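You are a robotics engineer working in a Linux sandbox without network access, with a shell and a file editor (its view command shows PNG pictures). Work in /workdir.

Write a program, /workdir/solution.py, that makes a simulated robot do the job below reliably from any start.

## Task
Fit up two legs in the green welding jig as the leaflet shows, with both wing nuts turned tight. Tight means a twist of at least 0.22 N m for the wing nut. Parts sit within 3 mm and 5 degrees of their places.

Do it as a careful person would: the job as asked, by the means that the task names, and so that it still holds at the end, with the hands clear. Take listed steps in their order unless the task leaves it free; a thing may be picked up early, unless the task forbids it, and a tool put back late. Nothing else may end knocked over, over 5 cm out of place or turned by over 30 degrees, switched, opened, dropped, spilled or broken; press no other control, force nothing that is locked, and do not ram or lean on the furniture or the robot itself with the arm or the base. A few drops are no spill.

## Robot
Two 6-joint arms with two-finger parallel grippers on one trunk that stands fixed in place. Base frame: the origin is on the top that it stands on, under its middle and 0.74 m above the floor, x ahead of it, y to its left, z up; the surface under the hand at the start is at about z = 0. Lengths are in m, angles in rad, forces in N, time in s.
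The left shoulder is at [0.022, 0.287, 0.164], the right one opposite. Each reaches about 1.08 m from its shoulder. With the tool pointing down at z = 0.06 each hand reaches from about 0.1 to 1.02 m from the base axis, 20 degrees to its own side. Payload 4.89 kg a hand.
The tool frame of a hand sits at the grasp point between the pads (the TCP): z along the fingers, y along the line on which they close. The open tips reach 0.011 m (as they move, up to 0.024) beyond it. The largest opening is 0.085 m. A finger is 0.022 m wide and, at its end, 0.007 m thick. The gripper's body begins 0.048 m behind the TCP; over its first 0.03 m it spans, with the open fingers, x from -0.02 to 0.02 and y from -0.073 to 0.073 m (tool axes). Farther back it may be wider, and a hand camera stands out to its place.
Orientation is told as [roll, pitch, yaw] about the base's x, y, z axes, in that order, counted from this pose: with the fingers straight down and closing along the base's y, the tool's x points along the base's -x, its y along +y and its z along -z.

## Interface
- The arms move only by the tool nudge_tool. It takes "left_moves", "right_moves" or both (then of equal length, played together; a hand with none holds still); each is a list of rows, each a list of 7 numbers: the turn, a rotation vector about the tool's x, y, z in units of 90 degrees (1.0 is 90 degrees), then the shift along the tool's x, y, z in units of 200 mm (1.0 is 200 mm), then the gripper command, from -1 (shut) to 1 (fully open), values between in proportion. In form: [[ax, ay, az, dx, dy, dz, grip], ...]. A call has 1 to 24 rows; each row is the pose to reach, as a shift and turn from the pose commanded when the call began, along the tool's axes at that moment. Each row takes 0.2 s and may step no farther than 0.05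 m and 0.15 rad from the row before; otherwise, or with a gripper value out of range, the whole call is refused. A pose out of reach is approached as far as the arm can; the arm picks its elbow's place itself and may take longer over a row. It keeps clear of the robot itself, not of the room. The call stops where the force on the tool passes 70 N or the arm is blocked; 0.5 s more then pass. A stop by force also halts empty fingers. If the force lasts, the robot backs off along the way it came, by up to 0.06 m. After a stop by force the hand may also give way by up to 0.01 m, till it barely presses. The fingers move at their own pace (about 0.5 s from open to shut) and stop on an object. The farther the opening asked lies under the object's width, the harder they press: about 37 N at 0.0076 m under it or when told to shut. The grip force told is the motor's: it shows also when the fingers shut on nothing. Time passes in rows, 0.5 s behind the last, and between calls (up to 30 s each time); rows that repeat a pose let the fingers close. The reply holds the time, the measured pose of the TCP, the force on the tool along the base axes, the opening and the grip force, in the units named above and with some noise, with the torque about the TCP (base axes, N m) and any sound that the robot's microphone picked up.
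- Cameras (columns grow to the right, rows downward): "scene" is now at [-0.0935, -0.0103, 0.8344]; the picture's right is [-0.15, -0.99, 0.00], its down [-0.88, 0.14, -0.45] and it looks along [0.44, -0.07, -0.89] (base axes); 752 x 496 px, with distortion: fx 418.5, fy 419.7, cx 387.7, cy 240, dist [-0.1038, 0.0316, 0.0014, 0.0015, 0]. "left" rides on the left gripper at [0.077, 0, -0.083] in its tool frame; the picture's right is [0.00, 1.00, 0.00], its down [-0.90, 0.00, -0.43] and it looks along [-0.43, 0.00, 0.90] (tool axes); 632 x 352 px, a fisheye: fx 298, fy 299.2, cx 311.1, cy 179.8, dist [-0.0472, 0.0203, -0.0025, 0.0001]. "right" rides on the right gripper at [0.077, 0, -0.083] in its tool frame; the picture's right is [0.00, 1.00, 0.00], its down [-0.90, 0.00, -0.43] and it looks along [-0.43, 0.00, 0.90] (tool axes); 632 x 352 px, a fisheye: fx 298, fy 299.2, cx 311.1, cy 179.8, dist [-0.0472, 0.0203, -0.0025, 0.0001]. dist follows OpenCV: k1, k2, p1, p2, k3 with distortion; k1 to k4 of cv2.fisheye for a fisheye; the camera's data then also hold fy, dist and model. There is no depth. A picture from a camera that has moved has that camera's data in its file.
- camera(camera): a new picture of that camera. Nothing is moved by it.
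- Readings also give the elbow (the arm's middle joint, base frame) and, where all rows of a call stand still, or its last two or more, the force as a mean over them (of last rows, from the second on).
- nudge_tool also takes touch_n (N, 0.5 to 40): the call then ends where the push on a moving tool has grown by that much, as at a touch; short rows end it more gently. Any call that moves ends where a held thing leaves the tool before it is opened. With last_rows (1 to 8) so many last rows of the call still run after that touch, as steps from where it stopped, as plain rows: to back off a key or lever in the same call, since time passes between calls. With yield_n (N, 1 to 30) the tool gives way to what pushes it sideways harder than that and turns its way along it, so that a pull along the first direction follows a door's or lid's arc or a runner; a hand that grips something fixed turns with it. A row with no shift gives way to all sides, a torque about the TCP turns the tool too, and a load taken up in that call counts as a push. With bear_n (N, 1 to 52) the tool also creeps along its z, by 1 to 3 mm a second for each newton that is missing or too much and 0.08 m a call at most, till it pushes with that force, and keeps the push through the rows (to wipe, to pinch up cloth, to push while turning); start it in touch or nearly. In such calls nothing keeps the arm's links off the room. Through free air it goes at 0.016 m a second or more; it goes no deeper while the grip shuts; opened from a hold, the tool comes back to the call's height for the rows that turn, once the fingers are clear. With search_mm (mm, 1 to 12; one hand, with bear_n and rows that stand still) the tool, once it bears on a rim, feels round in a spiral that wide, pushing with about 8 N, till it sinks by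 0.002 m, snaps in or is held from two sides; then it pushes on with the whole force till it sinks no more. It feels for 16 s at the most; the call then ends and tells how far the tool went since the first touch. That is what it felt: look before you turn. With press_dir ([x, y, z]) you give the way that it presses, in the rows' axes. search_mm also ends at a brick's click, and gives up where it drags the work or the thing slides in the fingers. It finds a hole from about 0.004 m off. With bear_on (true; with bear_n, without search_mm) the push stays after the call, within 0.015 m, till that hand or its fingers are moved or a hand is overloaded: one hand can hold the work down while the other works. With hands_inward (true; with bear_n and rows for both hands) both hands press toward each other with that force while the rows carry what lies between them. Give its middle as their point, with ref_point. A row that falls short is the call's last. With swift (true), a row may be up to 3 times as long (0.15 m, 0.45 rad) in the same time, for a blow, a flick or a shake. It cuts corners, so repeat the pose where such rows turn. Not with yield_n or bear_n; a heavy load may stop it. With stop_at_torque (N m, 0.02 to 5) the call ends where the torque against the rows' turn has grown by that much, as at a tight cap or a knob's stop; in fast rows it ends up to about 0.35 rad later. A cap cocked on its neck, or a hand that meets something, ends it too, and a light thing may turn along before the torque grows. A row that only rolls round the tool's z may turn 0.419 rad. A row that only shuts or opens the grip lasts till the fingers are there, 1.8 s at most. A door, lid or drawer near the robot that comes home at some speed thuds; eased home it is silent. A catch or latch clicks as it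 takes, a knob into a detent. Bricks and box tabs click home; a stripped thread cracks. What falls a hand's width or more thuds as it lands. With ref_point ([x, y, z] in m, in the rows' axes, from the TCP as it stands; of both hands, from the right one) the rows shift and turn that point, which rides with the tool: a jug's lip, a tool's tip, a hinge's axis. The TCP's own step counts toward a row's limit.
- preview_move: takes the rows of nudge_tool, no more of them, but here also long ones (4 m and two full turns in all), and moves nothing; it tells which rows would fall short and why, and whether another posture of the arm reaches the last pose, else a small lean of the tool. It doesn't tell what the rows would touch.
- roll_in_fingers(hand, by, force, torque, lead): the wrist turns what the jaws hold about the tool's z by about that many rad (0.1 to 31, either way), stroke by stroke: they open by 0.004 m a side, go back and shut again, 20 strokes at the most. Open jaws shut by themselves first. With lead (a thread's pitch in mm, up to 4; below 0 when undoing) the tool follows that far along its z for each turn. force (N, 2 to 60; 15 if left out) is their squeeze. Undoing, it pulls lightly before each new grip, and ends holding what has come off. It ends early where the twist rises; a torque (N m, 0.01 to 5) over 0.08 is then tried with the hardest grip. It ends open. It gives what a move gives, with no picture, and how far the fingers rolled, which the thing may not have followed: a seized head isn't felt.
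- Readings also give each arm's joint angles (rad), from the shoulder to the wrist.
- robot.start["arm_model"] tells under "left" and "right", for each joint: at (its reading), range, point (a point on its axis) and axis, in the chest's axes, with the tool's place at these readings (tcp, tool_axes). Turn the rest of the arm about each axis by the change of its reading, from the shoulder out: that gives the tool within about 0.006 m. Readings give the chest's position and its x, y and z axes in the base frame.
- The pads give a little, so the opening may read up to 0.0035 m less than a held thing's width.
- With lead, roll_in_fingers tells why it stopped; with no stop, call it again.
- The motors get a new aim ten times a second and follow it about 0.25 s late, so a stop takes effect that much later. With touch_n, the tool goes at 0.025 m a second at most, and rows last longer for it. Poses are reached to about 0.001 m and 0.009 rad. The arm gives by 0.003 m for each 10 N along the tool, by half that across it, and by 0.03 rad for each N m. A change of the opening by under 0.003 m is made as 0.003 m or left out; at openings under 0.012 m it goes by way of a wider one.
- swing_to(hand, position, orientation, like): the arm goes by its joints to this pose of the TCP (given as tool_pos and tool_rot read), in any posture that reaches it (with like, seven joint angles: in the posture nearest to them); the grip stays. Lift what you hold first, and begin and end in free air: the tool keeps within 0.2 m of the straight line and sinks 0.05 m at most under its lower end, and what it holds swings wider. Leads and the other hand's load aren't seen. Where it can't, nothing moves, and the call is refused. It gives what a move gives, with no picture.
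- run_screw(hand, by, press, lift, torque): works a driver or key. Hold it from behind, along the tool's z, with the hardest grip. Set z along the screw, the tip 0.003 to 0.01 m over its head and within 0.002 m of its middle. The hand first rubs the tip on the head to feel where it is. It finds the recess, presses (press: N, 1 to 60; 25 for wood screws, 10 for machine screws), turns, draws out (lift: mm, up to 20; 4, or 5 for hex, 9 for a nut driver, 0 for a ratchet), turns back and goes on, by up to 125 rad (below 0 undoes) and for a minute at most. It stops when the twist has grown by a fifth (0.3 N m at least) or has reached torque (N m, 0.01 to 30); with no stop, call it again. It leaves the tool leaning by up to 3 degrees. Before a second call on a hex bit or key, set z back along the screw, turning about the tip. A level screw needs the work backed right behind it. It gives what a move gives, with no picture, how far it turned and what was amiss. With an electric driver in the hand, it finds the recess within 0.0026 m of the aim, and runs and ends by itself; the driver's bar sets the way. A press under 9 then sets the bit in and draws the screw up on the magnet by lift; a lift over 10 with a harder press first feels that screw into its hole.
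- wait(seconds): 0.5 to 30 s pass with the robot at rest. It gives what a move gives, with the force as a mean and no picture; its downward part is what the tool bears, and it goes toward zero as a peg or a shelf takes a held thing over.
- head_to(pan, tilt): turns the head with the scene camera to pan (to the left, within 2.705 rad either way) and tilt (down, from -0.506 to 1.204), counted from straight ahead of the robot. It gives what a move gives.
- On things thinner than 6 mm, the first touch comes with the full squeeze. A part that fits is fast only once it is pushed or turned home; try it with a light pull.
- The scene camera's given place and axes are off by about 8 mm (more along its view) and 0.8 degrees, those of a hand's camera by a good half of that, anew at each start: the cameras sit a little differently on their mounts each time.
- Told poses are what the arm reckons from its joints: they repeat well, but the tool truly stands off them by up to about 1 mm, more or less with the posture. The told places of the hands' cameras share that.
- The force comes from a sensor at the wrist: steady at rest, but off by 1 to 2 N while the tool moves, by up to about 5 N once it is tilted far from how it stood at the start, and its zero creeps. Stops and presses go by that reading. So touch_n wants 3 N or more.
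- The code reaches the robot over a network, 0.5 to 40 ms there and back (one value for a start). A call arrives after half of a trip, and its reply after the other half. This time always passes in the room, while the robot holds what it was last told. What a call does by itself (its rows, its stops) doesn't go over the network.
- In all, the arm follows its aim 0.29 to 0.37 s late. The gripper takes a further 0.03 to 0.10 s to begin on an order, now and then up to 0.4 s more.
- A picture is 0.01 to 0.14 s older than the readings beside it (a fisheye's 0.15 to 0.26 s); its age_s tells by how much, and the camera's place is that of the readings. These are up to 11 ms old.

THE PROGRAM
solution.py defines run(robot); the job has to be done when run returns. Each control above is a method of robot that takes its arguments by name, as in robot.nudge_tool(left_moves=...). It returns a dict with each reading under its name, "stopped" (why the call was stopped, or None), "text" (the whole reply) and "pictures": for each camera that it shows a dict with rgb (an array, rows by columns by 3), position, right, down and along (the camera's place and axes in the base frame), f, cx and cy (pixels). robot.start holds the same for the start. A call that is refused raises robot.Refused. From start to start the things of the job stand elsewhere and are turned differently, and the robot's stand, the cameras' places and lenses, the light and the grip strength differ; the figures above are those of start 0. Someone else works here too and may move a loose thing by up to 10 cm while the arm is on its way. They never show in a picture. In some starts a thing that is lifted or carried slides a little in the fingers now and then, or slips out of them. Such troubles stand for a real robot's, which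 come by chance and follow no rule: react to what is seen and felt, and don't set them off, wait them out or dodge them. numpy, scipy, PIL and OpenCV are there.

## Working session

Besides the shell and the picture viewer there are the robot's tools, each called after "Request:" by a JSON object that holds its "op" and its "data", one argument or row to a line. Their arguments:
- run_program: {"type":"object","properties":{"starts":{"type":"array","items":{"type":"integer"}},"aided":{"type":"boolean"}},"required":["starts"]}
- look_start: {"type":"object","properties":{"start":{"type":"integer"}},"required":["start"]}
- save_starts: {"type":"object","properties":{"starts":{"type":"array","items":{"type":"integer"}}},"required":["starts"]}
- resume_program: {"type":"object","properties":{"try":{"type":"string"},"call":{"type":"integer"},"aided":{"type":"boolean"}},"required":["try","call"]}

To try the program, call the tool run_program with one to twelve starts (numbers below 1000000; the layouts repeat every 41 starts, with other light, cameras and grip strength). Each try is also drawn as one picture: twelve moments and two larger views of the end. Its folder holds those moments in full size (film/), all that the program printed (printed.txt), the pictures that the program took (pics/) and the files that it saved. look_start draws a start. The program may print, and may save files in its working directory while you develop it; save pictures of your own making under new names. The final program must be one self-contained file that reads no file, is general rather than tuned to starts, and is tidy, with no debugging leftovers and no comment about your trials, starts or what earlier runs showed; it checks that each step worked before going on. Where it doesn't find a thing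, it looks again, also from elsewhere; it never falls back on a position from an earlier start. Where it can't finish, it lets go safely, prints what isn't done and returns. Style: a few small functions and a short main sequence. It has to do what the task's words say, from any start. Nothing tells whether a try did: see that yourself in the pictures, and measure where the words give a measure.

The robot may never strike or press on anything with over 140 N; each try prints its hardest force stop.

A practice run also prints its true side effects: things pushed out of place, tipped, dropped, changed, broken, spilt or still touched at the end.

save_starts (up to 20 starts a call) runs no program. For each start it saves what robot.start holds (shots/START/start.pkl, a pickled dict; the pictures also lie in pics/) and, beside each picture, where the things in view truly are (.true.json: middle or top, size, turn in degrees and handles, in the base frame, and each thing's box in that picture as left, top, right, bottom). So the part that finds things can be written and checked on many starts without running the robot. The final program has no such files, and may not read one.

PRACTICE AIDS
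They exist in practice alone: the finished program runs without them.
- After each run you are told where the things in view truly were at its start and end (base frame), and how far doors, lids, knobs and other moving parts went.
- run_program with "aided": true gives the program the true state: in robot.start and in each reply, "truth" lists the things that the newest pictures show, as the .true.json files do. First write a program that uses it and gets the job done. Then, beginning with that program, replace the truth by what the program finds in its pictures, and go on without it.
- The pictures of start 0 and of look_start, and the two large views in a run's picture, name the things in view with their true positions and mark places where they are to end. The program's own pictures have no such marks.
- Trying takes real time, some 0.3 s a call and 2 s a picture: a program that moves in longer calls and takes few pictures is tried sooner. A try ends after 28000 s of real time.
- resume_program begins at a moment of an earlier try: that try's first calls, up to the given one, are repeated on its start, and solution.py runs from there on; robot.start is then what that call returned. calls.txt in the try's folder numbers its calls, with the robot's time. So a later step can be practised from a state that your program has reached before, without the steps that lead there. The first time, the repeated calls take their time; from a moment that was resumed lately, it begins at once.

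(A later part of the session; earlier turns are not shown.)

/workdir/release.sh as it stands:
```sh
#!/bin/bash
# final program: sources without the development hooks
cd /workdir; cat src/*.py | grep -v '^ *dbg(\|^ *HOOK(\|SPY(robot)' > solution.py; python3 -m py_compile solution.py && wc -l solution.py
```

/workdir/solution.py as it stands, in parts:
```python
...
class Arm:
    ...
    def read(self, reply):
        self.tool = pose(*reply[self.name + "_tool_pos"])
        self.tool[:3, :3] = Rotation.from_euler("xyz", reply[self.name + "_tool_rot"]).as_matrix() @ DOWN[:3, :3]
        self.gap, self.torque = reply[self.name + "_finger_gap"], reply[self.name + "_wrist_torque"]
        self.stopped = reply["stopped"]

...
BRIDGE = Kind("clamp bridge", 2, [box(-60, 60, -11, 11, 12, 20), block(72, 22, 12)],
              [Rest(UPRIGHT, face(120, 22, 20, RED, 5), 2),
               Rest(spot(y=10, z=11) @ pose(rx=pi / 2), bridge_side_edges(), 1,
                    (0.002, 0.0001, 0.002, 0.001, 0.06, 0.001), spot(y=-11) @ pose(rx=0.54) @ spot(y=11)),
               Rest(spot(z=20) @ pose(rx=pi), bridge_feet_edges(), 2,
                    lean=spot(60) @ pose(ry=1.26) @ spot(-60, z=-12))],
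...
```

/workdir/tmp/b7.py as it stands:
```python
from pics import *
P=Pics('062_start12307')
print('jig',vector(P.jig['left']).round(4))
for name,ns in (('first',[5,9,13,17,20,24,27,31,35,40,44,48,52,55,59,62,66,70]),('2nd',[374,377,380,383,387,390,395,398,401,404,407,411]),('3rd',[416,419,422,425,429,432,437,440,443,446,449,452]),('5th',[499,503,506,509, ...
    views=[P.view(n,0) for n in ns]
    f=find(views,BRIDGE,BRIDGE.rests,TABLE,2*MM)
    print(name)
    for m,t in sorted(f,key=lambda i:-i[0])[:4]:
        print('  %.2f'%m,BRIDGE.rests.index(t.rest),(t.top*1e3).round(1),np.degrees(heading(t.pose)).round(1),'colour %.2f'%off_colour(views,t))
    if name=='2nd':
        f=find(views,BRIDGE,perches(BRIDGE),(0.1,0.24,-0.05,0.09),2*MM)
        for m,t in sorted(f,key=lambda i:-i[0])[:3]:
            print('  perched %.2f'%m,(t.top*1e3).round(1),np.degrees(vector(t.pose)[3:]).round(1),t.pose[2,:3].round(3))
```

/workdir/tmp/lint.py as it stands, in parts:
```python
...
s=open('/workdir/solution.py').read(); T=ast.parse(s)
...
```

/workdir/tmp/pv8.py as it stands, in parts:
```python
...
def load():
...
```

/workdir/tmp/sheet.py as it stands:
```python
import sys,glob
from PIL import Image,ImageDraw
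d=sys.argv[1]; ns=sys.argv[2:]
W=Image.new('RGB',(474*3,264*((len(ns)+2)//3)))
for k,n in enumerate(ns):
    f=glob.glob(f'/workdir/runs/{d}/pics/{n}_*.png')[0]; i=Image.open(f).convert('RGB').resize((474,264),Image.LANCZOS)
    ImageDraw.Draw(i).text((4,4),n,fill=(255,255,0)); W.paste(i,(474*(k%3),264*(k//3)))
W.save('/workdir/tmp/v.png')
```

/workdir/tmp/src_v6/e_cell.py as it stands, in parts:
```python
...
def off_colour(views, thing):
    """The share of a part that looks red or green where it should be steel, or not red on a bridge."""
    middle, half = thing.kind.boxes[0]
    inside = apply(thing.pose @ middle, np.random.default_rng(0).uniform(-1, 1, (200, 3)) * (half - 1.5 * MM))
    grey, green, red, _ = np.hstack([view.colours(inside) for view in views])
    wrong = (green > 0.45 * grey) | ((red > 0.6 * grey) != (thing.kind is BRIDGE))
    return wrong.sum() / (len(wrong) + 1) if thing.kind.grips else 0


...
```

```bash
cd /workdir/tmp && cat > col2.py <<'E'
import pickle,numpy as np
res=pickle.load(open('col.pkl','rb'))
np.set_printoptions(precision=2,suppress=True,linewidth=170)
cnt={'fixing plate':2,'long bar':2,'clamp bridge':2,'short bar':4,'wing nut':2}
for run,out in res.items():
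    if not out: print(run,'-'); continue
    line=run+' '
    for kind in cnt:
        items=sorted([o for o in out if o[0]==kind],key=lambda o:-o[4]); keep=[]
        for o in items:
            if all(np.linalg.norm(o[2][:2]-k[2][:2])>0.02 for k in keep): keep.append(o)
        good,bad=keep[:cnt[kind]],keep[cnt[kind]:]
        line+=' | %s %.2f/%.2f'%(kind.split()[0][:5],min(o[4] for o in good),max([o[4] for o in bad],default=0))
        if kind=='clamp bridge':
            line+=' r '+' '.join(str(np.percentile(o[5][2].astype(float)/o[5][0].astype(float),[20,50])) for o in good)
    print(line)
E
python3 col2.py
```

```text
044_start2050  | fixin 0.89/0.46 | long 0.77/0.64 | clamp 0.91/0.44 r [0.98 1.1 ] [0.9  1.11] | short 0.93/0.56 | wing 0.92/0.54
044_start2054  | fixin 0.86/0.40 | long 0.83/0.66 | clamp 0.91/0.35 r [0.7  0.78] [0.91 1.02] | short 0.95/0.14 | wing 0.85/0.54
044_start2059  | fixin 0.88/0.45 | long 0.78/0.67 | clamp 0.79/0.35 r [0.59 0.66] [0.65 0.88] | short 0.94/0.55 | wing 0.84/0.54
044_start2062  | fixin 0.82/0.53 | long 0.82/0.66 | clamp 0.93/0.39 r [1.14 1.23] [1.09 1.21] | short 0.89/0.53 | wing 0.87/0.60
044_start2068  | fixin 0.85/0.45 | long 0.77/0.62 | clamp 0.77/0.25 r [0.63 0.69] [0.98 1.1 ] | short 0.92/0.52 | wing 0.83/0.51
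044_start2075  | fixin 0.90/0.43 | long 0.93/0.67 | clamp 0.94/0.39 r [1.01 1.11] [0.73 0.93] | short 0.94/0.13 | wing 0.94/0.61
045_start2050  | fixin 0.89/0.48 | long 0.75/0.64 | clamp 0.92/0.44 r [0.98 1.1 ] [0.94 1.11] | short 0.94/0.54 | wing 0.92/0.52
052_start4101  | fixin 0.82/0.48 | long 0.84/0.66 | clamp 0.90/0.31 r [0.76 0.87] [0.84 1.07] | short 0.91/0.55 | wing 0.90/0.52
052_start4108  | fixin 0.88/0.42 | long 0.90/0.64 | clamp 0.93/0.34 r [0.65 0.77] [0.91 1.03] | short 0.93/0.53 | wing 0.87/0.53
052_start4115  | fixin 0.88/0.41 | long 0.86/0.63 | clamp 0.87/0.36 r [0.64 0.72] [0.89 1.03] | short 0.93/0.52 | wing 0.90/0.55
052_start4122  | fixin 0.87/0.43 | long 0.74/0.65 | clamp 0.93/0.43 r [0.74 0.81] [0.94 1.19] | short 0.95/0.54 | wing 0.79/0.51
052_start4130  | fixin 0.86/0.43 | long 0.83/0.66 | clamp 0.92/0.43 r [0.74 0.9 ] [0.99 1.08] | short 0.92/0.53 | wing 0.92/0.50
052_start4137  | fixin 0.92/0.43 | long 0.88/0.63 | clamp 0.94/0.45 r [0.91 1.15] [0.93 1.13] | short 0.94/0.14 | wing 0.92/0.50
060_start8202  | fixin 0.84/0.48 | long 0.85/0.63 | clamp 0.82/0.36 r [0.72 0.81] [0.82 1.11] | short 0.89/0.53 | wing 0.88/0.50
060_start8205  | fixin 0.89/0.45 | long 0.75/0.65 | clamp 0.90/0.44 r [1.04 1.21] [0.75 0.83] | short 0.95/0.57 | wing 0.90/0.53
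060_start8213  | fixin 0.86/0.43 | long 0.83/0.64 | clamp 0.92/0.40 r [0.81 1.07] [0.67 0.82] | short 0.92/0.57 | wing 0.65/0.57
060_start8220  | fixin 0.86/0.45 | long 0.78/0.66 | clamp 0.75/0.31 r [0.82 0.95] [0.57 0.64] | short 0.94/0.57 | wing 0.83/0.57
060_start8227  | fixin 0.91/0.44 | long 0.87/0.66 | clamp 0.92/0.47 r [0.94 1.1 ] [0.93 1.06] | short 0.94/0.31 | wing 0.84/0.52
060_start8234  | fixin 0.86/0.45 | long 0.82/0.63 | clamp 0.86/0.30 r [0.66 0.73] [0.86 1.11] | short 0.94/0.36 | wing 0.87/0.52
062_start12303  | fixin 0.87/0.51 | long 0.79/0.65 | clamp 0.93/0.39 r [0.62 0.69] [1.01 1.15] | short 0.94/0.55 | wing 0.89/0.54
062_start12307  | fixin 0.86/0.43 | long 0.86/0.62 | clamp 0.52/0.20 r [0.69 0.87] [0.51 0.58] | short 0.91/0.59 | wing 0.84/0.50
062_start12314  | fixin 0.90/0.47 | long 0.87/0.63 | clamp 0.90/0.36 r [0.79 1.02] [0.96 1.09] | short 0.95/0.55 | wing 0.77/0.53
062_start12321  | fixin 0.89/0.49 | long 0.86/0.67 | clamp 0.92/0.35 r [0.63 0.69] [0.88 0.98] | short 0.94/0.60 | wing 0.92/0.53
062_start12328  | fixin 0.87/0.45 | long 0.86/0.65 | clamp 0.87/0.47 r [0.99 1.16] [0.77 1.03] | short 0.94/0.55 | wing 0.91/0.58
062_start12335  | fixin 0.87/0.42 | long 0.88/0.64 | clamp 0.85/0.31 r [0.68 0.89] [0.91 1.03] | short 0.93/0.30 | wing 0.89/0.54
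```

```bash
cd /workdir/tmp && cat > col3.py <<'E'
import pickle,numpy as np
res=pickle.load(open('col.pkl','rb'))
cnt={'fixing plate':2,'long bar':2,'clamp bridge':2,'short bar':4,'wing nut':2}
def merit(o,th,gth=0.45):
    grey,green,red,_=o[5].astype(float)
    wrong=(green>gth*grey)|((red>th*grey)!=(o[0]=='clamp bridge'))
    return o[3]-max(wrong.sum()/(len(wrong)+1)-0.15,0)*0.7
for kind in cnt:
    for th in (0.2,0.25,0.3,0.35,0.4,0.45,0.5,0.6):
        G,B=[],[]
        for run,out in res.items():
            items=sorted([(merit(o,th),o) for o in out if o[0]==kind],key=lambda o:-o[0]); keep=[]
            for m,o in items:
                if all(np.linalg.norm(o[2][:2]-k[1][2][:2])>0.02 for k in keep): keep.append((m,o))
            G.append(min(m for m,_ in keep[:cnt[kind]])); B.append(max([m for m,_ in keep[cnt[kind]:]],default=0))
        G,B=np.array(G),np.array(B)
        print(f'{kind:13} th {th:.2f} good min {np.sort(G)[:3].round(2)} bad max {np.sort(B)[::-1][:3].round(2)} margin {(G-B).min():.2f}')
# what the doubtful ones are
for run,kind in (('060_start8213','wing nut'),('062_start12314','wing nut'),('052_start4122','long bar'),('062_start12321','short bar')):
    print(run,kind)
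    for o in sorted([o for o in res[run] if o[0]==kind],key=lambda o:-o[4])[:9]:
        c=o[5].astype(float); print('   ',o[1],(o[2]*1e3).round(),'raw %.2f merit %.2f'%(o[3],o[4]),'red',np.percentile(c[2]/c[0],[20,50,80]).round(2),'green',np.percentile(c[1]/c[0],[20,50,80]).round(2))
E
python3 col3.py
```

```text
fixing plate  th 0.20 good min [0.82 0.82 0.84] bad max [0.43 0.43 0.42] margin 0.43
fixing plate  th 0.25 good min [0.82 0.82 0.84] bad max [0.45 0.44 0.43] margin 0.43
fixing plate  th 0.30 good min [0.82 0.82 0.84] bad max [0.47 0.46 0.45] margin 0.37
fixing plate  th 0.35 good min [0.82 0.82 0.84] bad max [0.49 0.48 0.48] margin 0.34
fixing plate  th 0.40 good min [0.82 0.82 0.84] bad max [0.51 0.49 0.48] margin 0.34
fixing plate  th 0.45 good min [0.82 0.82 0.84] bad max [0.51 0.49 0.48] margin 0.34
fixing plate  th 0.50 good min [0.82 0.82 0.84] bad max [0.53 0.51 0.49] margin 0.29
fixing plate  th 0.60 good min [0.82 0.82 0.84] bad max [0.53 0.51 0.49] margin 0.29
long bar      th 0.20 good min [0.63 0.63 0.64] bad max [0.67 0.67 0.67] margin 0.00
long bar      th 0.25 good min [0.65 0.68 0.7 ] bad max [0.67 0.67 0.67] margin 0.02
long bar      th 0.30 good min [0.68 0.75 0.75] bad max [0.67 0.67 0.67] margin 0.03
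long bar      th 0.35 good min [0.74 0.75 0.75] bad max [0.67 0.67 0.67] margin 0.09
long bar      th 0.40 good min [0.74 0.75 0.75] bad max [0.67 0.67 0.67] margin 0.09
long bar      th 0.45 good min [0.74 0.75 0.75] bad max [0.67 0.67 0.67] margin 0.09
long bar      th 0.50 good min [0.74 0.75 0.75] bad max [0.67 0.67 0.67] margin 0.09
long bar      th 0.60 good min [0.74 0.75 0.75] bad max [0.67 0.67 0.67] margin 0.09
clamp bridge  th 0.20 good min [0.77 0.79 0.82] bad max [0.47 0.47 0.47] margin 0.39
clamp bridge  th 0.25 good min [0.77 0.79 0.82] bad max [0.47 0.47 0.47] margin 0.40
clamp bridge  th 0.30 good min [0.77 0.79 0.82] bad max [0.47 0.47 0.47] margin 0.40
clamp bridge  th 0.35 good min [0.77 0.79 0.82] bad max [0.47 0.47 0.47] margin 0.40
clamp bridge  th 0.40 good min [0.77 0.79 0.82] bad max [0.47 0.47 0.47] margin 0.40
clamp bridge  th 0.45 good min [0.77 0.79 0.82] bad max [0.47 0.47 0.46] margin 0.40
clamp bridge  th 0.50 good min [0.77 0.79 0.82] bad max [0.47 0.47 0.46] margin 0.40
clamp bridge  th 0.60 good min [0.52 0.75 0.77] bad max [0.47 0.47 0.45] margin 0.32
short bar     th 0.20 good min [0.89 0.89 0.91] bad max [0.6  0.59 0.57] margin 0.32
short bar     th 0.25 good min [0.89 0.89 0.91] bad max [0.6  0.59 0.57] margin 0.32
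short bar     th 0.30 good min [0.89 0.89 0.91] bad max [0.6  0.59 0.57] margin 0.32
short bar     th 0.35 good min [0.89 0.89 0.91] bad max [0.6  0.59 0.57] margin 0.32
short bar     th 0.40 good min [0.89 0.89 0.91] bad max [0.6  0.59 0.57] margin 0.32
short bar     th 0.45 good min [0.89 0.89 0.91] bad max [0.6  0.59 0.57] margin 0.32
short bar     th 0.50 good min [0.89 0.89 0.91] bad max [0.6  0.59 0.57] margin 0.32
short bar     th 0.60 good min [0.89 0.89 0.91] bad max [0.6  0.59 0.57] margin 0.32
wing nut      th 0.20 good min [0.65 0.77 0.79] bad max [0.61 0.6  0.58] margin 0.08
wing nut      th 0.25 good min [0.65 0.77 0.79] bad max [0.61 0.6  0.58] margin 0.08
wing nut      th 0.30 good min [0.65 0.77 0.79] bad max [0.61 0.6  0.58] margin 0.08
wing nut      th 0.35 good min [0.65 0.77 0.79] bad max [0.61 0.6  0.58] margin 0.08
wing nut      th 0.40 good min [0.65 0.77 0.79] bad max [0.61 0.6  0.58] margin 0.08
wing nut      th 0.45 good min [0.65 0.77 0.79] bad max [0.61 0.6  0.58] margin 0.08
wing nut      th 0.50 good min [0.65 0.77 0.79] bad max [0.61 0.6  0.58] margin 0.08
wing nut      th 0.60 good min [0.65 0.77 0.79] bad max [0.61 0.6  0.58] margin 0.08
060_start8213 wing nut
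    1 [ 112. -249.   10.] raw 0.86 merit 0.86 red [-0.02 -0.01  0.1 ] green [-0.05 -0.03 -0.01]
    1 [ 544. -187.   10.] raw 0.65 merit 0.65 red [-0.02 -0.01  0.12] green [-0.02 -0.    0.03]
    1 [310. 452.  10.] raw 0.57 merit 0.57 red [0.02 0.11 0.12] green [-0.07 -0.05 -0.01]
    1 [268.  46.  10.] raw 0.53 merit 0.53 red [-0.17 -0.09 -0.02] green [0.09 0.2  0.28]
    1 [286. -92.  10.] raw 0.50 merit 0.50 red [-0.22 -0.17 -0.08] green [0.19 0.28 0.41]
    0 [270.  48.  15.] raw 0.38 merit 0.38 red [-0.13 -0.05  0.03] green [0.07 0.14 0.22]
    0 [335. 455.  15.] raw 0.34 merit 0.34 red [0.02 0.11 0.12] green [-0.06 -0.04 -0.01]
    0 [273.  68.  15.] raw 0.32 merit 0.32 red [-0.14 -0.05  0.03] green [0.07 0.13 0.25]
    0 [318. 453.  15.] raw 0.29 merit 0.29 red [0.09 0.12 0.13] green [-0.06 -0.05 -0.03]
062_start12314 wing nut
    1 [ 184. -509.   10.] raw 0.86 merit 0.86 red [-0.01  0.    0.02] green [-0.03 -0.01  0.  ]
    1 [ 567. -355.   10.] raw 0.77 merit 0.77 red [-0.    0.01  0.04] green [-0.03 -0.    0.01]
    1 [159. 263.  10.] raw 0.53 merit 0.53 red [0.02 0.03 0.04] green [-0.02 -0.01  0.01]
    1 [ 218. -105.   10.] raw 0.53 merit 0.53 red [-0.15 -0.12 -0.05] green [0.09 0.21 0.29]
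    1 [108. 194.  10.] raw 0.51 merit 0.51 red [0.02 0.03 0.04] green [-0.02 -0.01  0.01]
    0 [ 189. -513.   15.] raw 0.38 merit 0.38 red [-0.01  0.    0.01] green [-0.03 -0.01  0.  ]
    0 [134. 130.  15.] raw 0.35 merit 0.35 red [0.02 0.03 0.03] green [-0.02 -0.01  0.  ]
    0 [ 188. -503.   15.] raw 0.35 merit 0.35 red [-0.03 -0.    0.02] green [-0.03 -0.02  0.01]
    1 [ 348. -242.   10.] raw 0.51 merit 0.32 red [-0.29 -0.24 -0.16] green [0.27 0.43 0.54]
052_start4122 long bar
    2 [ 438. -378.  125.] raw 0.77 merit 0.77 red [0.13 0.19 0.3 ] green [-0.06 -0.04 -0.01]
    2 [ 459. -323.  125.] raw 0.74 merit 0.74 red [0.12 0.18 0.33] green [-0.06 -0.03 -0.01]
    0 [ 438. -381.  120.] raw 0.67 merit 0.67 red [0.13 0.19 0.3 ] green [-0.06 -0.04 -0.01]
    1 [335. 102.  16.] raw 0.65 merit 0.65 red [0.07 0.09 0.11] green [-0.04 -0.02  0.  ]
    2 [137. 516. 125.] raw 0.63 merit 0.63 red [0.05 0.06 0.06] green [-0.04  0.01  0.05]
    0 [132. 520. 120.] raw 0.62 merit 0.62 red [0.05 0.05 0.06] green [-0.03  0.01  0.05]
    1 [177. 298.  16.] raw 0.62 merit 0.62 red [0.07 0.08 0.12] green [-0.04 -0.01 -0.  ]
    1 [193.  89.  16.] raw 0.61 merit 0.61 red [0.06 0.08 0.1 ] green [-0.05 -0.03 -0.01]
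    0 [ 461. -325.  120.] raw 0.58 merit 0.58 red [0.12 0.19 0.34] green [-0.07 -0.03 -0.01]
062_start12321 short bar
    0 [270. 254.  16.] raw 0.96 merit 0.96 red [-0.    0.    0.01] green [0.01 0.02 0.04]
    0 [140. 132.  16.] raw 0.96 merit 0.96 red [-0.01 -0.   -0.  ] green [0.01 0.01 0.02]
    0 [260. 143.  16.] raw 0.95 merit 0.95 red [-0.   -0.    0.01] green [0.01 0.02 0.05]
    0 [143. 317.  16.] raw 0.94 merit 0.94 red [-0.    0.01  0.02] green [0.01 0.02 0.04]
    0 [268. -64.  16.] raw 0.60 merit 0.60 red [-0.23 -0.15 -0.06] green [0.12 0.25 0.37]
    0 [268. -50.  16.] raw 0.58 merit 0.58 red [-0.21 -0.15 -0.06] green [0.12 0.26 0.36]
```

```bash
cd /workdir && cat tmp/dur.py; python3 tmp/dur.py 062_start12307 685 | head -45; echo; ls runs/062_start12303/pics | grep png | tr '\n' ' '
```

```text
import sys
L=[l.split() for l in open(f'/workdir/runs/{sys.argv[1]}/calls.txt')]
a=int(sys.argv[2]) if len(sys.argv)>2 else 57
t0=0;out=[]
for l in L:
    n,t,k=int(l[0]),float(l[1]),l[3]
    if k=='wait' or n<a: t0=t; continue
    out.append(f'[{n}]' if k=='camera' else f'{(t-t0)*10:.0f}')
    t0=t
print(' '.join(out))
23 19 18 55 14 10 17 21 13 20 56 19 [698] 18 [701] 12 22 12 19 51 24 9 27 55 55 12 44 18 14 55 12 45 16 17 54 14 45 16 15 54 15 44 17 12 55 12 44 17 14 55 12 45 16 15 55 13 44 16 15 54 15 44 17 14 55 12 44 17 14 55 16 45 16 15 54 12 45 16 15 54 13 44 17 14 14 12 12 13 20 15 [778] 15 [781] 32 [784] 16 [787] 11 23 12 18 41 15 34 23 14 23 16 [800] 17 [803] 30 [806] 17 [809] 11 22 13 18 55 24 15 34 23 14 21 17 [823] 16 [826] 14 54 29

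000_left.png 000_right.png 000_scene.png 005_left.png 009_left.png 013_left.png 017_left.png 020_left.png 024_left.png 027_left.png 031_left.png 035_left.png 040_right.png 044_right.png 048_right.png 052_right.png 055_right.png 059_right.png 062_right.png 066_right.png 070_right.png 077_left.png 080_left.png 097_left.png 100_left.png 108_right.png 111_right.png 128_right.png 131_right.png 138_left.png 141_left.png 157_left.png 160_left.png 165_left.png 168_left.png 177_left.png 180_left.png 185_left.png 188_left.png 191_left.png 195_left.png 198_left.png 219_left.png 222_left.png 226_left.png 229_left.png 244_left.png 247_left.png 250_left.png 254_left.png 268_left.png 271_left.png 275_left.png 278_left.png 281_left.png 285_left.png 288_left.png 302_left.png 305_left.png 308_left.png 311_left.png 325_left.png 328_left.png 333_right.png 337_right.png 351_right.png 355_right.png 368_right.png 371_right.png 375_right.png 378_right.png 391_right.png 395_right.png 408_right.png 411_right.png 493_right.png 496_right.png 500_right.png 503_right.png 516_right.png 519_right.png 534_right.png 537_right.png 617_right.png 620_right.png 623_right.png 626_right.png 640_right.png 643_right.png 646_right.png 649_right.png 673_right.png 676_right.png 
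```

```bash
cd /workdir && python3 tmp/sheet.py 062_start12307 684 687 690 693 701 704 707 710 714 717 722 737
```

```text
(no output)
```

View /workdir/tmp/v.png

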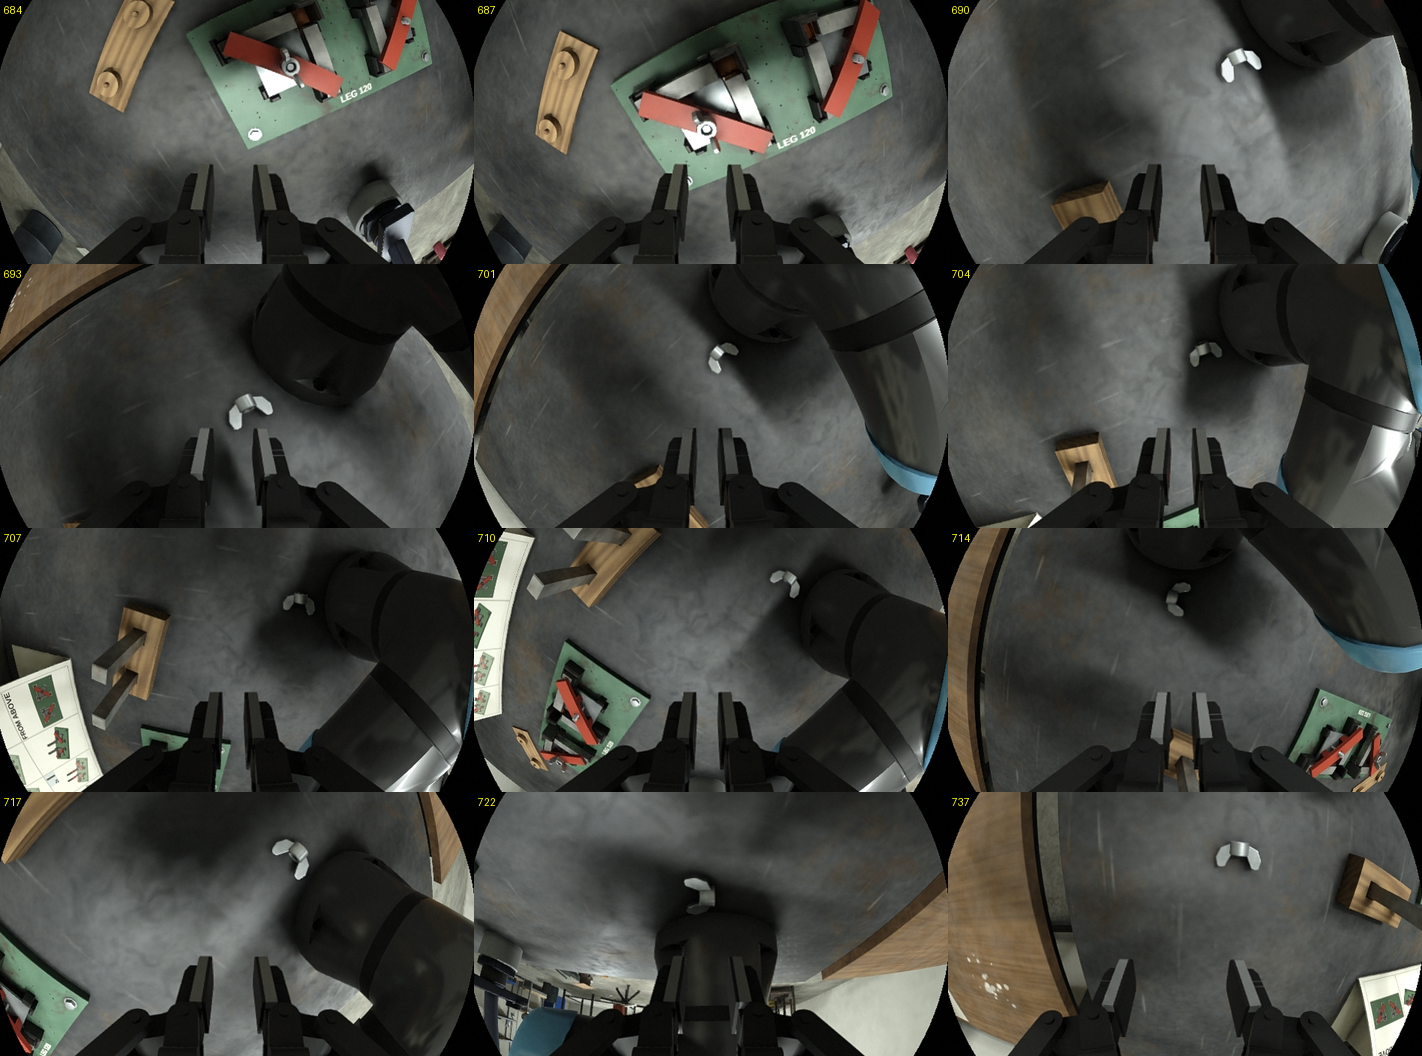

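```bash
cd /workdir && python3 tmp/sheet.py 062_start12303 165 168 177 180 185 188 191 195 198 219 222 226; sed -n '165,232p' runs/062_start12303/calls.txt | cut -c1-150
```

```text
165 321.6 s nudge_tool
166 322.6 s wait
167 322.6 s camera
168 323.7 s nudge_tool
169 325.9 s nudge_tool
170 327.2 s nudge_tool
171 329.0 s nudge_tool
172 334.5 s nudge_tool
173 339.1 s nudge_tool
174 340.6 s nudge_tool
175 344.2 s nudge_tool
176 346.4 s nudge_tool
177 363.3 s nudge_tool
178 365.1 s nudge_tool
179 366.6 s nudge_tool
180 370.4 s nudge_tool
181 372.6 s nudge_tool
182 374.3 s nudge_tool
183 376.5 s nudge_tool
184 377.9 s nudge_tool
185 378.9 s wait
186 379.0 s camera
187 380.4 s nudge_tool
188 381.4 s wait
189 381.5 s camera
190 386.7 s nudge_tool
191 387.7 s wait
192 387.7 s camera
193 389.4 s nudge_tool
194 390.4 s wait
195 390.4 s camera
196 391.5 s nudge_tool
197 393.8 s nudge_tool
198 395.0 s nudge_tool
199 396.9 s nudge_tool
200 401.8 s nudge_tool
201 403.9 s nudge_tool
202 405.3 s nudge_tool
203 408.9 s nudge_tool
204 411.2 s nudge_tool
205 412.9 s nudge_tool
206 414.9 s nudge_tool
207 416.4 s nudge_tool
208 417.4 s wait
209 417.4 s camera
210 418.9 s nudge_tool
211 419.9 s wait
212 419.9 s camera
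213 427.4 s nudge_tool
214 428.4 s wait
215 428.4 s camera
216 430.5 s nudge_tool
217 431.5 s wait
218 431.5 s camera
219 432.6 s nudge_tool
220 434.8 s nudge_tool
221 436.7 s nudge_tool
222 438.6 s nudge_tool
223 441.2 s nudge_tool
224 442.3 s nudge_tool
225 443.8 s nudge_tool
226 445.5 s nudge_tool
227 447.5 s nudge_tool
228 453.0 s nudge_tool
229 454.0 s nudge_tool
230 455.1 s wait
231 455.1 s camera
232 458.8 s nudge_tool
```

View /workdir/tmp/v.png

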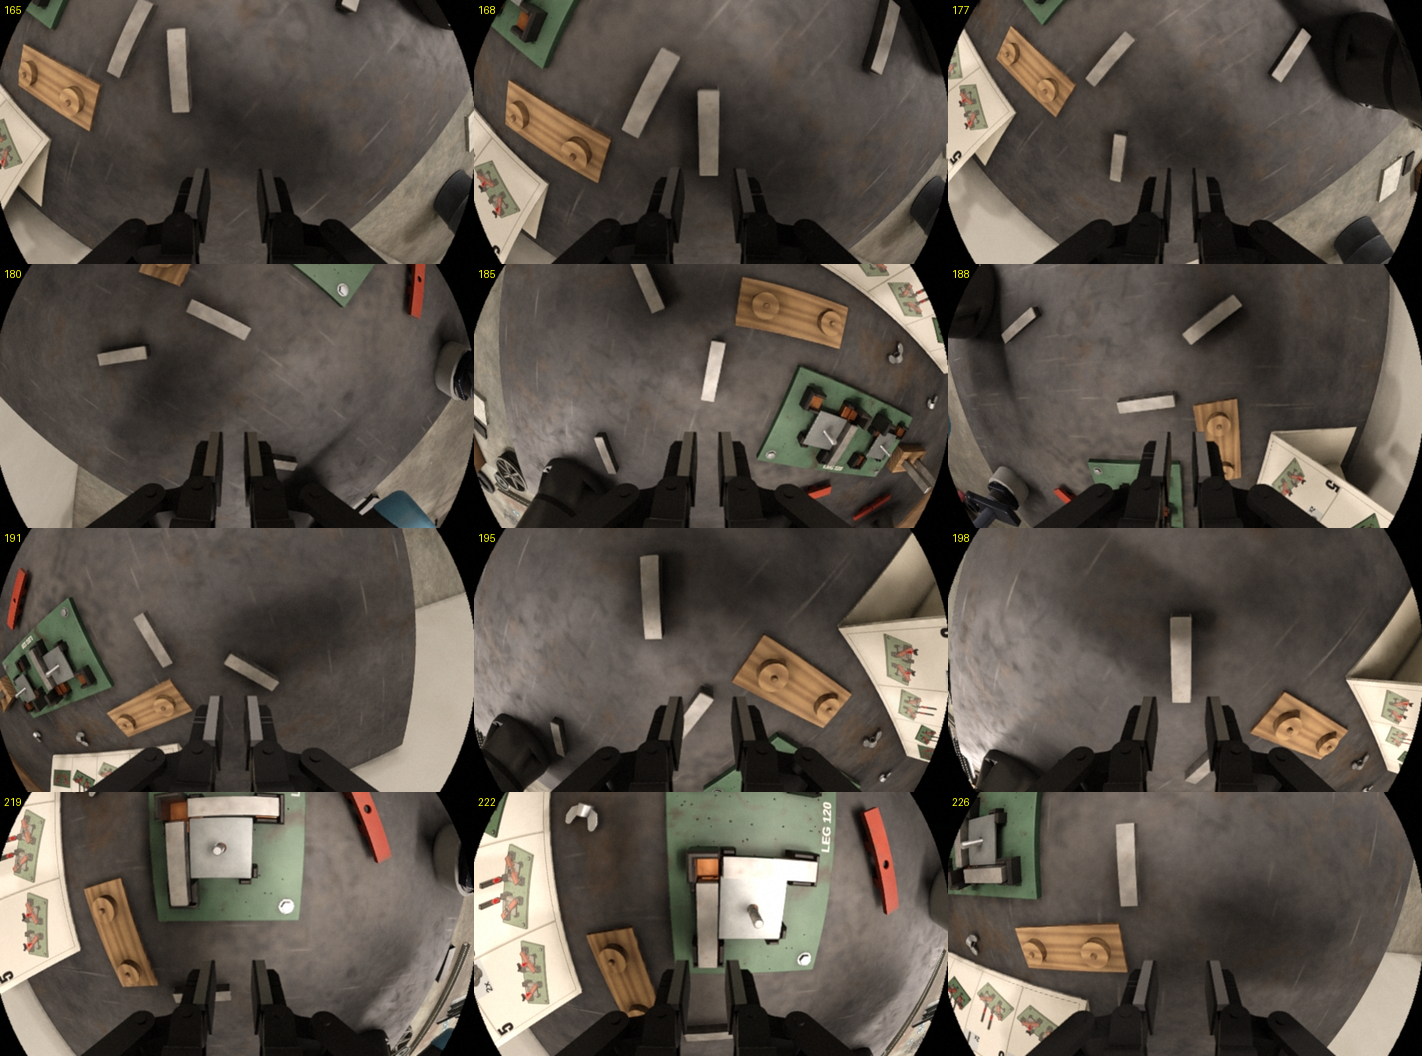

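```bash
cd /workdir && grep -n "red > 0.6" src/*.py && sed -i 's/(red > 0.6 \* grey)/(red > 0.4 * grey)/' src/e_cell.py && ./release.sh && diff solution.py tmp/release_v8.py; cp solution.py tmp/release_v9.py; cd tmp && python3 b7.py 2>&1 | grep -v perched
```

```text
src/e_cell.py:174:    wrong = (green > 0.45 * grey) | ((red > 0.6 * grey) != (thing.kind is BRIDGE))
1238 solution.py
745c745
<     wrong = (green > 0.45 * grey) | ((red > 0.4 * grey) != (thing.kind is BRIDGE))
---
>     wrong = (green > 0.45 * grey) | ((red > 0.6 * grey) != (thing.kind is BRIDGE))
jig [ 0.2877  0.0006  0.      0.      0.     -0.    ]
first
  0.92 0 [ 226.4 -206.5   20. ] 157.8 colour 0.00
  0.84 0 [165.5  20.4  20. ] 160.2 colour 0.02
  0.49 1 [ 229.8 -200.3   22. ] -13.4 colour 0.14
  0.42 1 [164.5  15.5  22. ] 169.8 colour 0.04
2nd
  0.89 0 [165.3  20.4  20. ] 160.6 colour 0.02
  0.41 1 [164.3  15.9  22. ] -178.0 colour 0.02
  0.37 2 [160.3  22.4  14.2] -19.2 colour 0.03
  0.31 0 [294.6  78.4  20. ] 45.3 colour 0.30
3rd
  0.90 0 [165.6  20.5  20. ] 161.2 colour 0.01
  0.41 1 [164.5  15.9  22. ] -163.1 colour 0.01
  0.38 2 [159.6  22.   14.2] -19.2 colour 0.03
  0.30 1 [134.3  26.4  22. ] -151.8 colour 0.20
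5th
  0.90 0 [165.4  20.7  20. ] 161.1 colour 0.00
  0.44 1 [164.4  15.7  22. ] -156.8 colour 0.02
  0.35 2 [157.7  23.1  14.2] -19.6 colour 0.03
  0.33 1 [134.2  26.3  22. ] -145.0 colour 0.18
```

```bash
cd /workdir && python3 - <<'E'
p='src/e_cell.py'; s=open(p).read()
a="    wrong = (green > 0.45 * grey) | ((red > 0.4 * grey) != (thing.kind is BRIDGE))\n"
b="    wrong = (green > 0.45 * grey) | (red < 0.35 * grey if thing.kind is BRIDGE else red > 0.6 * grey)\n"
assert a in s; open(p,'w').write(s.replace(a,b))
E
./release.sh && diff solution.py tmp/release_v8.py; cp solution.py tmp/release_v9.py; python3 tmp/lint.py; cd tmp && python3 b7.py 2>&1 | grep -v perched | head -6
```

```text
1238 solution.py
745c745
<     wrong = (green > 0.45 * grey) | (red < 0.35 * grey if thing.kind is BRIDGE else red > 0.6 * grey)
---
>     wrong = (green > 0.45 * grey) | ((red > 0.6 * grey) != (thing.kind is BRIDGE))
big plan_push 24
no docstring: ['run', '__init__', '__init__', 'read', '__init__']
jig [ 0.2877  0.0006  0.      0.      0.     -0.    ]
first
  0.92 0 [ 226.4 -206.5   20. ] 157.8 colour 0.00
  0.84 0 [165.5  20.4  20. ] 160.2 colour 0.00
  0.49 1 [ 229.8 -200.3   22. ] -13.4 colour 0.12
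  0.42 1 [164.5  15.5  22. ] 169.8 colour 0.01
```

Request:
{"op": "run_program", "data": {
  "starts": [16406,16410,16416,16419,16423,16426]
}}

```text
start 16406: the program ran to its end; ended at 1243 s after 575 calls; force stops 0; side effects: none; picture: runs/063_start16406/film.png
truly, at the start (base frame, m): fixing plate middle [0.408, 0.409, 0.02], turned -98.0 degrees; short bar middle [0.148, 0.302, 0.008], turned -126.0 degrees; short bar middle [0.186, 0.364, 0.008], turned -80.0 degrees; long bar middle [0.317, -0.168, 0.065], turned -109.0 degrees; clamp bridge middle [0.16, -0.115, 0.01], turned -66.0 degrees; fixing plate middle [0.396, 0.32, 0.02], turned -98.0 degrees; short bar middle [0.304, 0.296, 0.008], turned -103.0 degrees; short bar middle [0.199, 0.187, 0.008], turned -59.0 degrees; long bar middle [0.297, -0.225, 0.065], turned -109.0 degrees; clamp bridge middle [0.472, 0.115, 0.01], turned 140.0 degrees; wing nut middle [0.211, 0.057, 0.009], turned 24.0 degrees; wing nut middle [0.385, -0.401, 0.009], turned 33.0 degrees; leaflet middle [0.652, 0.098, 0.133], turned -94.0 degrees; post block middle [0.307, -0.197, 0.014], turned -109.0 degrees; plate stand middle [0.402, 0.365, 0.012], turned -98.0 degrees
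truly, at the end (base frame, m): fixing plate middle [0.344, 0.127, 0.026], turned 0.0 degrees; short bar middle [0.331, 0.01, 0.032], turned 90.0 degrees; short bar middle [0.38, -0.039, 0.032], turned 0.0 degrees; long bar middle [0.38, 0.01, 0.084], turned -90.0 degrees; clamp bridge middle [0.342, -0.027, 0.038], turned -45.0 degrees; fixing plate middle [0.343, -0.027, 0.026], turned -90.0 degrees; short bar middle [0.331, 0.09, 0.032], turned -90.0 degrees; short bar middle [0.38, 0.139, 0.032], turned 0.0 degrees; long bar middle [0.38, 0.09, 0.084], turned -90.0 degrees; clamp bridge middle [0.343, 0.127, 0.038], turned 45.0 degrees; wing nut middle [0.343, -0.027, 0.06], turned 127.0 degrees; wing nut middle [0.343, 0.127, 0.06], turned 83.0 degrees; plate stand middle [0.402, 0.365, 0.012], turned -98.0 degrees

start 16410: the program ran to its end; ended at 1260 s after 588 calls; force stops 0; side effects: none; picture: runs/063_start16410/film.png
truly, at the start (base frame, m): fixing plate middle [0.471, 0.275, 0.02], turned -73.0 degrees; short bar middle [0.143, 0.312, 0.008], turned -65.0 degrees; short bar middle [0.339, 0.28, 0.008], turned -98.0 degrees; long bar middle [0.382, -0.338, 0.065], turned -102.0 degrees; clamp bridge middle [0.275, -0.321, 0.01], turned 69.0 degrees; fixing plate middle [0.497, 0.189, 0.02], turned -73.0 degrees; short bar middle [0.193, 0.088, 0.008], turned -106.0 degrees; short bar middle [0.372, 0.149, 0.008], turned -108.0 degrees; long bar middle [0.37, -0.397, 0.065], turned -102.0 degrees; clamp bridge middle [0.185, -0.34, 0.01], turned 99.0 degrees; wing nut middle [0.346, -0.267, 0.009], turned -152.0 degrees; wing nut middle [0.461, -0.392, 0.009], turned -168.0 degrees; leaflet middle [0.642, -0.088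, 0.133], turned -95.0 degrees; plate stand middle [0.484, 0.232, 0.012], turned -73.0 degrees; post block middle [0.376, -0.367, 0.014], turned -102.0 degrees
truly, at the end (base frame, m): fixing plate middle [0.343, 0.027, 0.026], turned -90.0 degrees; short bar middle [0.38, -0.139, 0.032], turned 0.0 degrees; short bar middle [0.331, -0.01, 0.032], turned 90.0 degrees; long bar middle [0.38, -0.09, 0.084], turned -90.0 degrees; clamp bridge middle [0.342, 0.027, 0.038], turned 45.0 degrees; fixing plate middle [0.343, -0.126, 0.026], turned 90.0 degrees; short bar middle [0.38, 0.04, 0.032], turned 0.0 degrees; short bar middle [0.33, -0.09, 0.032], turned 90.0 degrees; long bar middle [0.38, -0.01, 0.084], turned -90.0 degrees; clamp bridge middle [0.344, -0.128, 0.038], turned -44.0 degrees; wing nut middle [0.343, -0.127, 0.06], turned 99.0 degrees; wing nut middle [0.343, 0.027, 0.06], turned 155.0 degrees; post block middle [0.375, -0.367, 0.014], turned -102.0 degrees; plate stand middle [0.484, 0.232, 0.012], turned -73.0 degrees

start 16416: the program ran to its end; ended at 1435 s after 637 calls; force stops 1, the hardest at 70 N; side effects: none; picture: runs/063_start16416/film.png
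truly, at the start (base frame, m): fixing plate middle [0.306, 0.249, 0.02], turned -89.0 degrees; short bar middle [0.264, 0.364, 0.008], turned -94.0 degrees; short bar middle [0.084, 0.272, 0.008], turned -58.0 degrees; long bar middle [0.261, -0.341, 0.065], turned -66.0 degrees; clamp bridge middle [0.185, -0.254, 0.01], turned -176.0 degrees; fixing plate middle [0.307, 0.159, 0.02], turned -89.0 degrees; short bar middle [0.068, 0.148, 0.008], turned -79.0 degrees; short bar middle [0.085, 0.061, 0.008], turned -58.0 degrees; long bar middle [0.285, -0.396, 0.065], turned -66.0 degrees; clamp bridge middle [0.089, -0.099, 0.01], turned 81.0 degrees; wing nut middle [0.14, -0.306, 0.009], turned 161.0 degrees; wing nut middle [0.203, -0.474, 0.009], turned -128.0 degrees; leaflet middle [0.543, 0.064, 0.133], turned -87.0 degrees; plate stand middle [0.306, 0.204, 0.012], turned -89.0 degrees; post block middle [0.273, -0.369, 0.014], turned -66.0 degrees
truly, at the end (base frame, m): fixing plate middle [0.243, 0.027, 0.026], turned -180.0 degrees; short bar middle [0.231, -0.01, 0.032], turned -90.0 degrees; short bar middle [0.28, -0.139, 0.032], turned 0.0 degrees; long bar middle [0.28, -0.01, 0.084], turned -90.0 degrees; clamp bridge middle [0.243, -0.128, 0.038], turned -45.0 degrees; fixing plate middle [0.244, -0.127, 0.026], turned 0.0 degrees; short bar middle [0.28, 0.039, 0.032], turned 0.0 degrees; short bar middle [0.231, -0.09, 0.032], turned 90.0 degrees; long bar middle [0.28, -0.09, 0.084], turned -90.0 degrees; clamp bridge middle [0.242, 0.027, 0.038], turned 45.0 degrees; wing nut middle [0.243, 0.027, 0.06], turned -29.0 degrees; wing nut middle [0.243, -0.127, 0.06], turned 9.0 degrees; post block middle [0.273, -0.368, 0.014], turned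 -67.0 degrees
Trouble with a short bar: the fingers did not close on it.

start 16419: the program ran to its end; ended at 1389 s after 618 calls; force stops 0; side effects: none; picture: runs/063_start16419/film.png
truly, at the start (base frame, m): fixing plate middle [0.382, 0.297, 0.02], turned -100.0 degrees; short bar middle [0.17, 0.278, 0.008], turned -121.0 degrees; short bar middle [0.244, 0.346, 0.008], turned -85.0 degrees; long bar middle [0.413, -0.271, 0.065], turned -57.0 degrees; clamp bridge middle [0.291, -0.443, 0.01], turned 87.0 degrees; fixing plate middle [0.366, 0.209, 0.02], turned -100.0 degrees; short bar middle [0.272, 0.239, 0.008], turned -94.0 degrees; short bar middle [0.17, 0.196, 0.008], turned -103.0 degrees; long bar middle [0.445, -0.321, 0.065], turned -57.0 degrees; clamp bridge middle [0.222, -0.027, 0.01], turned 85.0 degrees; wing nut middle [0.285, -0.27, 0.009], turned -49.0 degrees; wing nut middle [0.181, -0.153, 0.009], turned -21.0 degrees; leaflet middle [0.558, 0.091, 0.133], turned -92.0 degrees; post block middle [0.429, -0.296, 0.014], turned -57.0 degrees; plate stand middle [0.374, 0.253, 0.012], turned -100.0 degrees
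truly, at the end (base frame, m): fixing plate middle [0.343, 0.077, 0.026], turned -91.0 degrees; short bar middle [0.331, -0.041, 0.032], turned -90.0 degrees; short bar middle [0.38, -0.089, 0.032], turned 0.0 degrees; long bar middle [0.38, 0.04, 0.084], turned -91.0 degrees; clamp bridge middle [0.342, -0.078, 0.038], turned 135.0 degrees; fixing plate middle [0.343, -0.078, 0.026], turned -90.0 degrees; short bar middle [0.331, 0.04, 0.032], turned -90.0 degrees; short bar middle [0.38, 0.089, 0.032], turned -180.0 degrees; long bar middle [0.38, -0.04, 0.084], turned -180.0 degrees; clamp bridge middle [0.343, 0.076, 0.038], turned -135.0 degrees; wing nut middle [0.343, -0.077, 0.06], turned 129.0 degrees; wing nut middle [0.343, 0.077, 0.06], turned 11.0 degrees; post block middle [0.429, -0.297, 0.014], turned -57.0 degrees; plate stand middle [0.374, 0.253, 0.012], turned -100.0 degrees

start 16423: the program ran to its end; ended at 1256 s after 587 calls; force stops 0; side effects: none; picture: runs/063_start16423/film.png
truly, at the start (base frame, m): fixing plate middle [0.372, 0.323, 0.02], turned -88.0 degrees; short bar middle [0.156, 0.286, 0.008], turned -105.0 degrees; short bar middle [0.173, 0.184, 0.008], turned -110.0 degrees; long bar middle [0.457, -0.3, 0.065], turned -78.0 degrees; clamp bridge middle [0.095, -0.161, 0.01], turned 145.0 degrees; fixing plate middle [0.375, 0.233, 0.02], turned -88.0 degrees; short bar middle [0.162, 0.092, 0.008], turned -60.0 degrees; short bar middle [0.331, 0.157, 0.008], turned -102.0 degrees; long bar middle [0.469, -0.359, 0.065], turned -78.0 degrees; clamp bridge middle [0.353, -0.453, 0.01], turned -179.0 degrees; wing nut middle [0.29, -0.268, 0.009], turned -65.0 degrees; wing nut middle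 [0.238, -0.326, 0.009], turned -152.0 degrees; leaflet middle [0.576, 0.009, 0.133], turned -99.0 degrees; post block middle [0.463, -0.33, 0.014], turned -78.0 degrees; plate stand middle [0.374, 0.278, 0.012], turned -88.0 degrees
truly, at the end (base frame, m): fixing plate middle [0.343, 0.027, 0.026], turned -90.0 degrees; short bar middle [0.38, -0.14, 0.032], turned 180.0 degrees; short bar middle [0.33, -0.09, 0.032], turned -90.0 degrees; long bar middle [0.38, -0.09, 0.084], turned 0.0 degrees; clamp bridge middle [0.342, -0.128, 0.038], turned -45.0 degrees; fixing plate middle [0.343, -0.127, 0.026], turned -90.0 degrees; short bar middle [0.38, 0.039, 0.032], turned 0.0 degrees; short bar middle [0.33, -0.01, 0.032], turned 90.0 degrees; long bar middle [0.38, -0.01, 0.084], turned -90.0 degrees; clamp bridge middle [0.343, 0.026, 0.038], turned 45.0 degrees; wing nut middle [0.343, 0.027, 0.06], turned -118.0 degrees; wing nut middle [0.343, -0.127, 0.06], turned 83.0 degrees; post block middle [0.463, -0.329, 0.014], turned -78.0 degrees; plate stand middle [0.374, 0.278, 0.012], turned -88.0 degrees

start 16426: the program ran to its end; ended at 1370 s after 620 calls; force stops 0; side effects: none; picture: runs/063_start16426/film.png
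truly, at the start (base frame, m): fixing plate middle [0.414, 0.365, 0.02], turned -82.0 degrees; short bar middle [0.368, 0.463, 0.008], turned -71.0 degrees; short bar middle [0.216, 0.37, 0.008], turned -75.0 degrees; long bar middle [0.483, -0.205, 0.065], turned -85.0 degrees; clamp bridge middle [0.306, -0.189, 0.01], turned -9.0 degrees; fixing plate middle [0.426, 0.276, 0.02], turned -82.0 degrees; short bar middle [0.159, 0.172, 0.008], turned -121.0 degrees; short bar middle [0.268, 0.239, 0.008], turned -93.0 degrees; long bar middle [0.487, -0.265, 0.065], turned -85.0 degrees; clamp bridge middle [0.432, -0.38, 0.01], turned -115.0 degrees; wing nut middle [0.232, 0.034, 0.009], turned -109.0 degrees; wing nut middle [0.218, -0.301, 0.009], turned 35.0 degrees; leaflet middle [0.589, 0.071, 0.133], turned -92.0 degrees; post block middle [0.485, -0.235, 0.014], turned -85.0 degrees; plate stand middle [0.42, 0.32, 0.012], turned -82.0 degrees
truly, at the end (base frame, m): fixing plate middle [0.343, 0.127, 0.026], turned -90.0 degrees; short bar middle [0.331, 0.09, 0.032], turned 90.0 degrees; short bar middle [0.38, -0.039, 0.032], turned 0.0 degrees; long bar middle [0.38, 0.01, 0.084], turned 0.0 degrees; clamp bridge middle [0.344, 0.128, 0.038], turned -135.0 degrees; fixing plate middle [0.343, -0.027, 0.026], turned -90.0 degrees; short bar middle [0.38, 0.14, 0.032], turned -180.0 degrees; short bar middle [0.331, 0.01, 0.032], turned -90.0 degrees; long bar middle [0.38, 0.09, 0.084], turned 90.0 degrees; clamp bridge middle [0.344, -0.027, 0.038], turned -45.0 degrees; wing nut middle [0.343, 0.127, 0.06], turned 93.0 degrees; wing nut middle [0.343, -0.027, 0.06], turned 100.0 degrees; plate stand middle [0.42, 0.32, 0.012], turned -82.0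 degrees; post block middle [0.485, -0.234, 0.014], turned -85.0 degrees
Trouble with a short bar: the fingers did not close on it.
```

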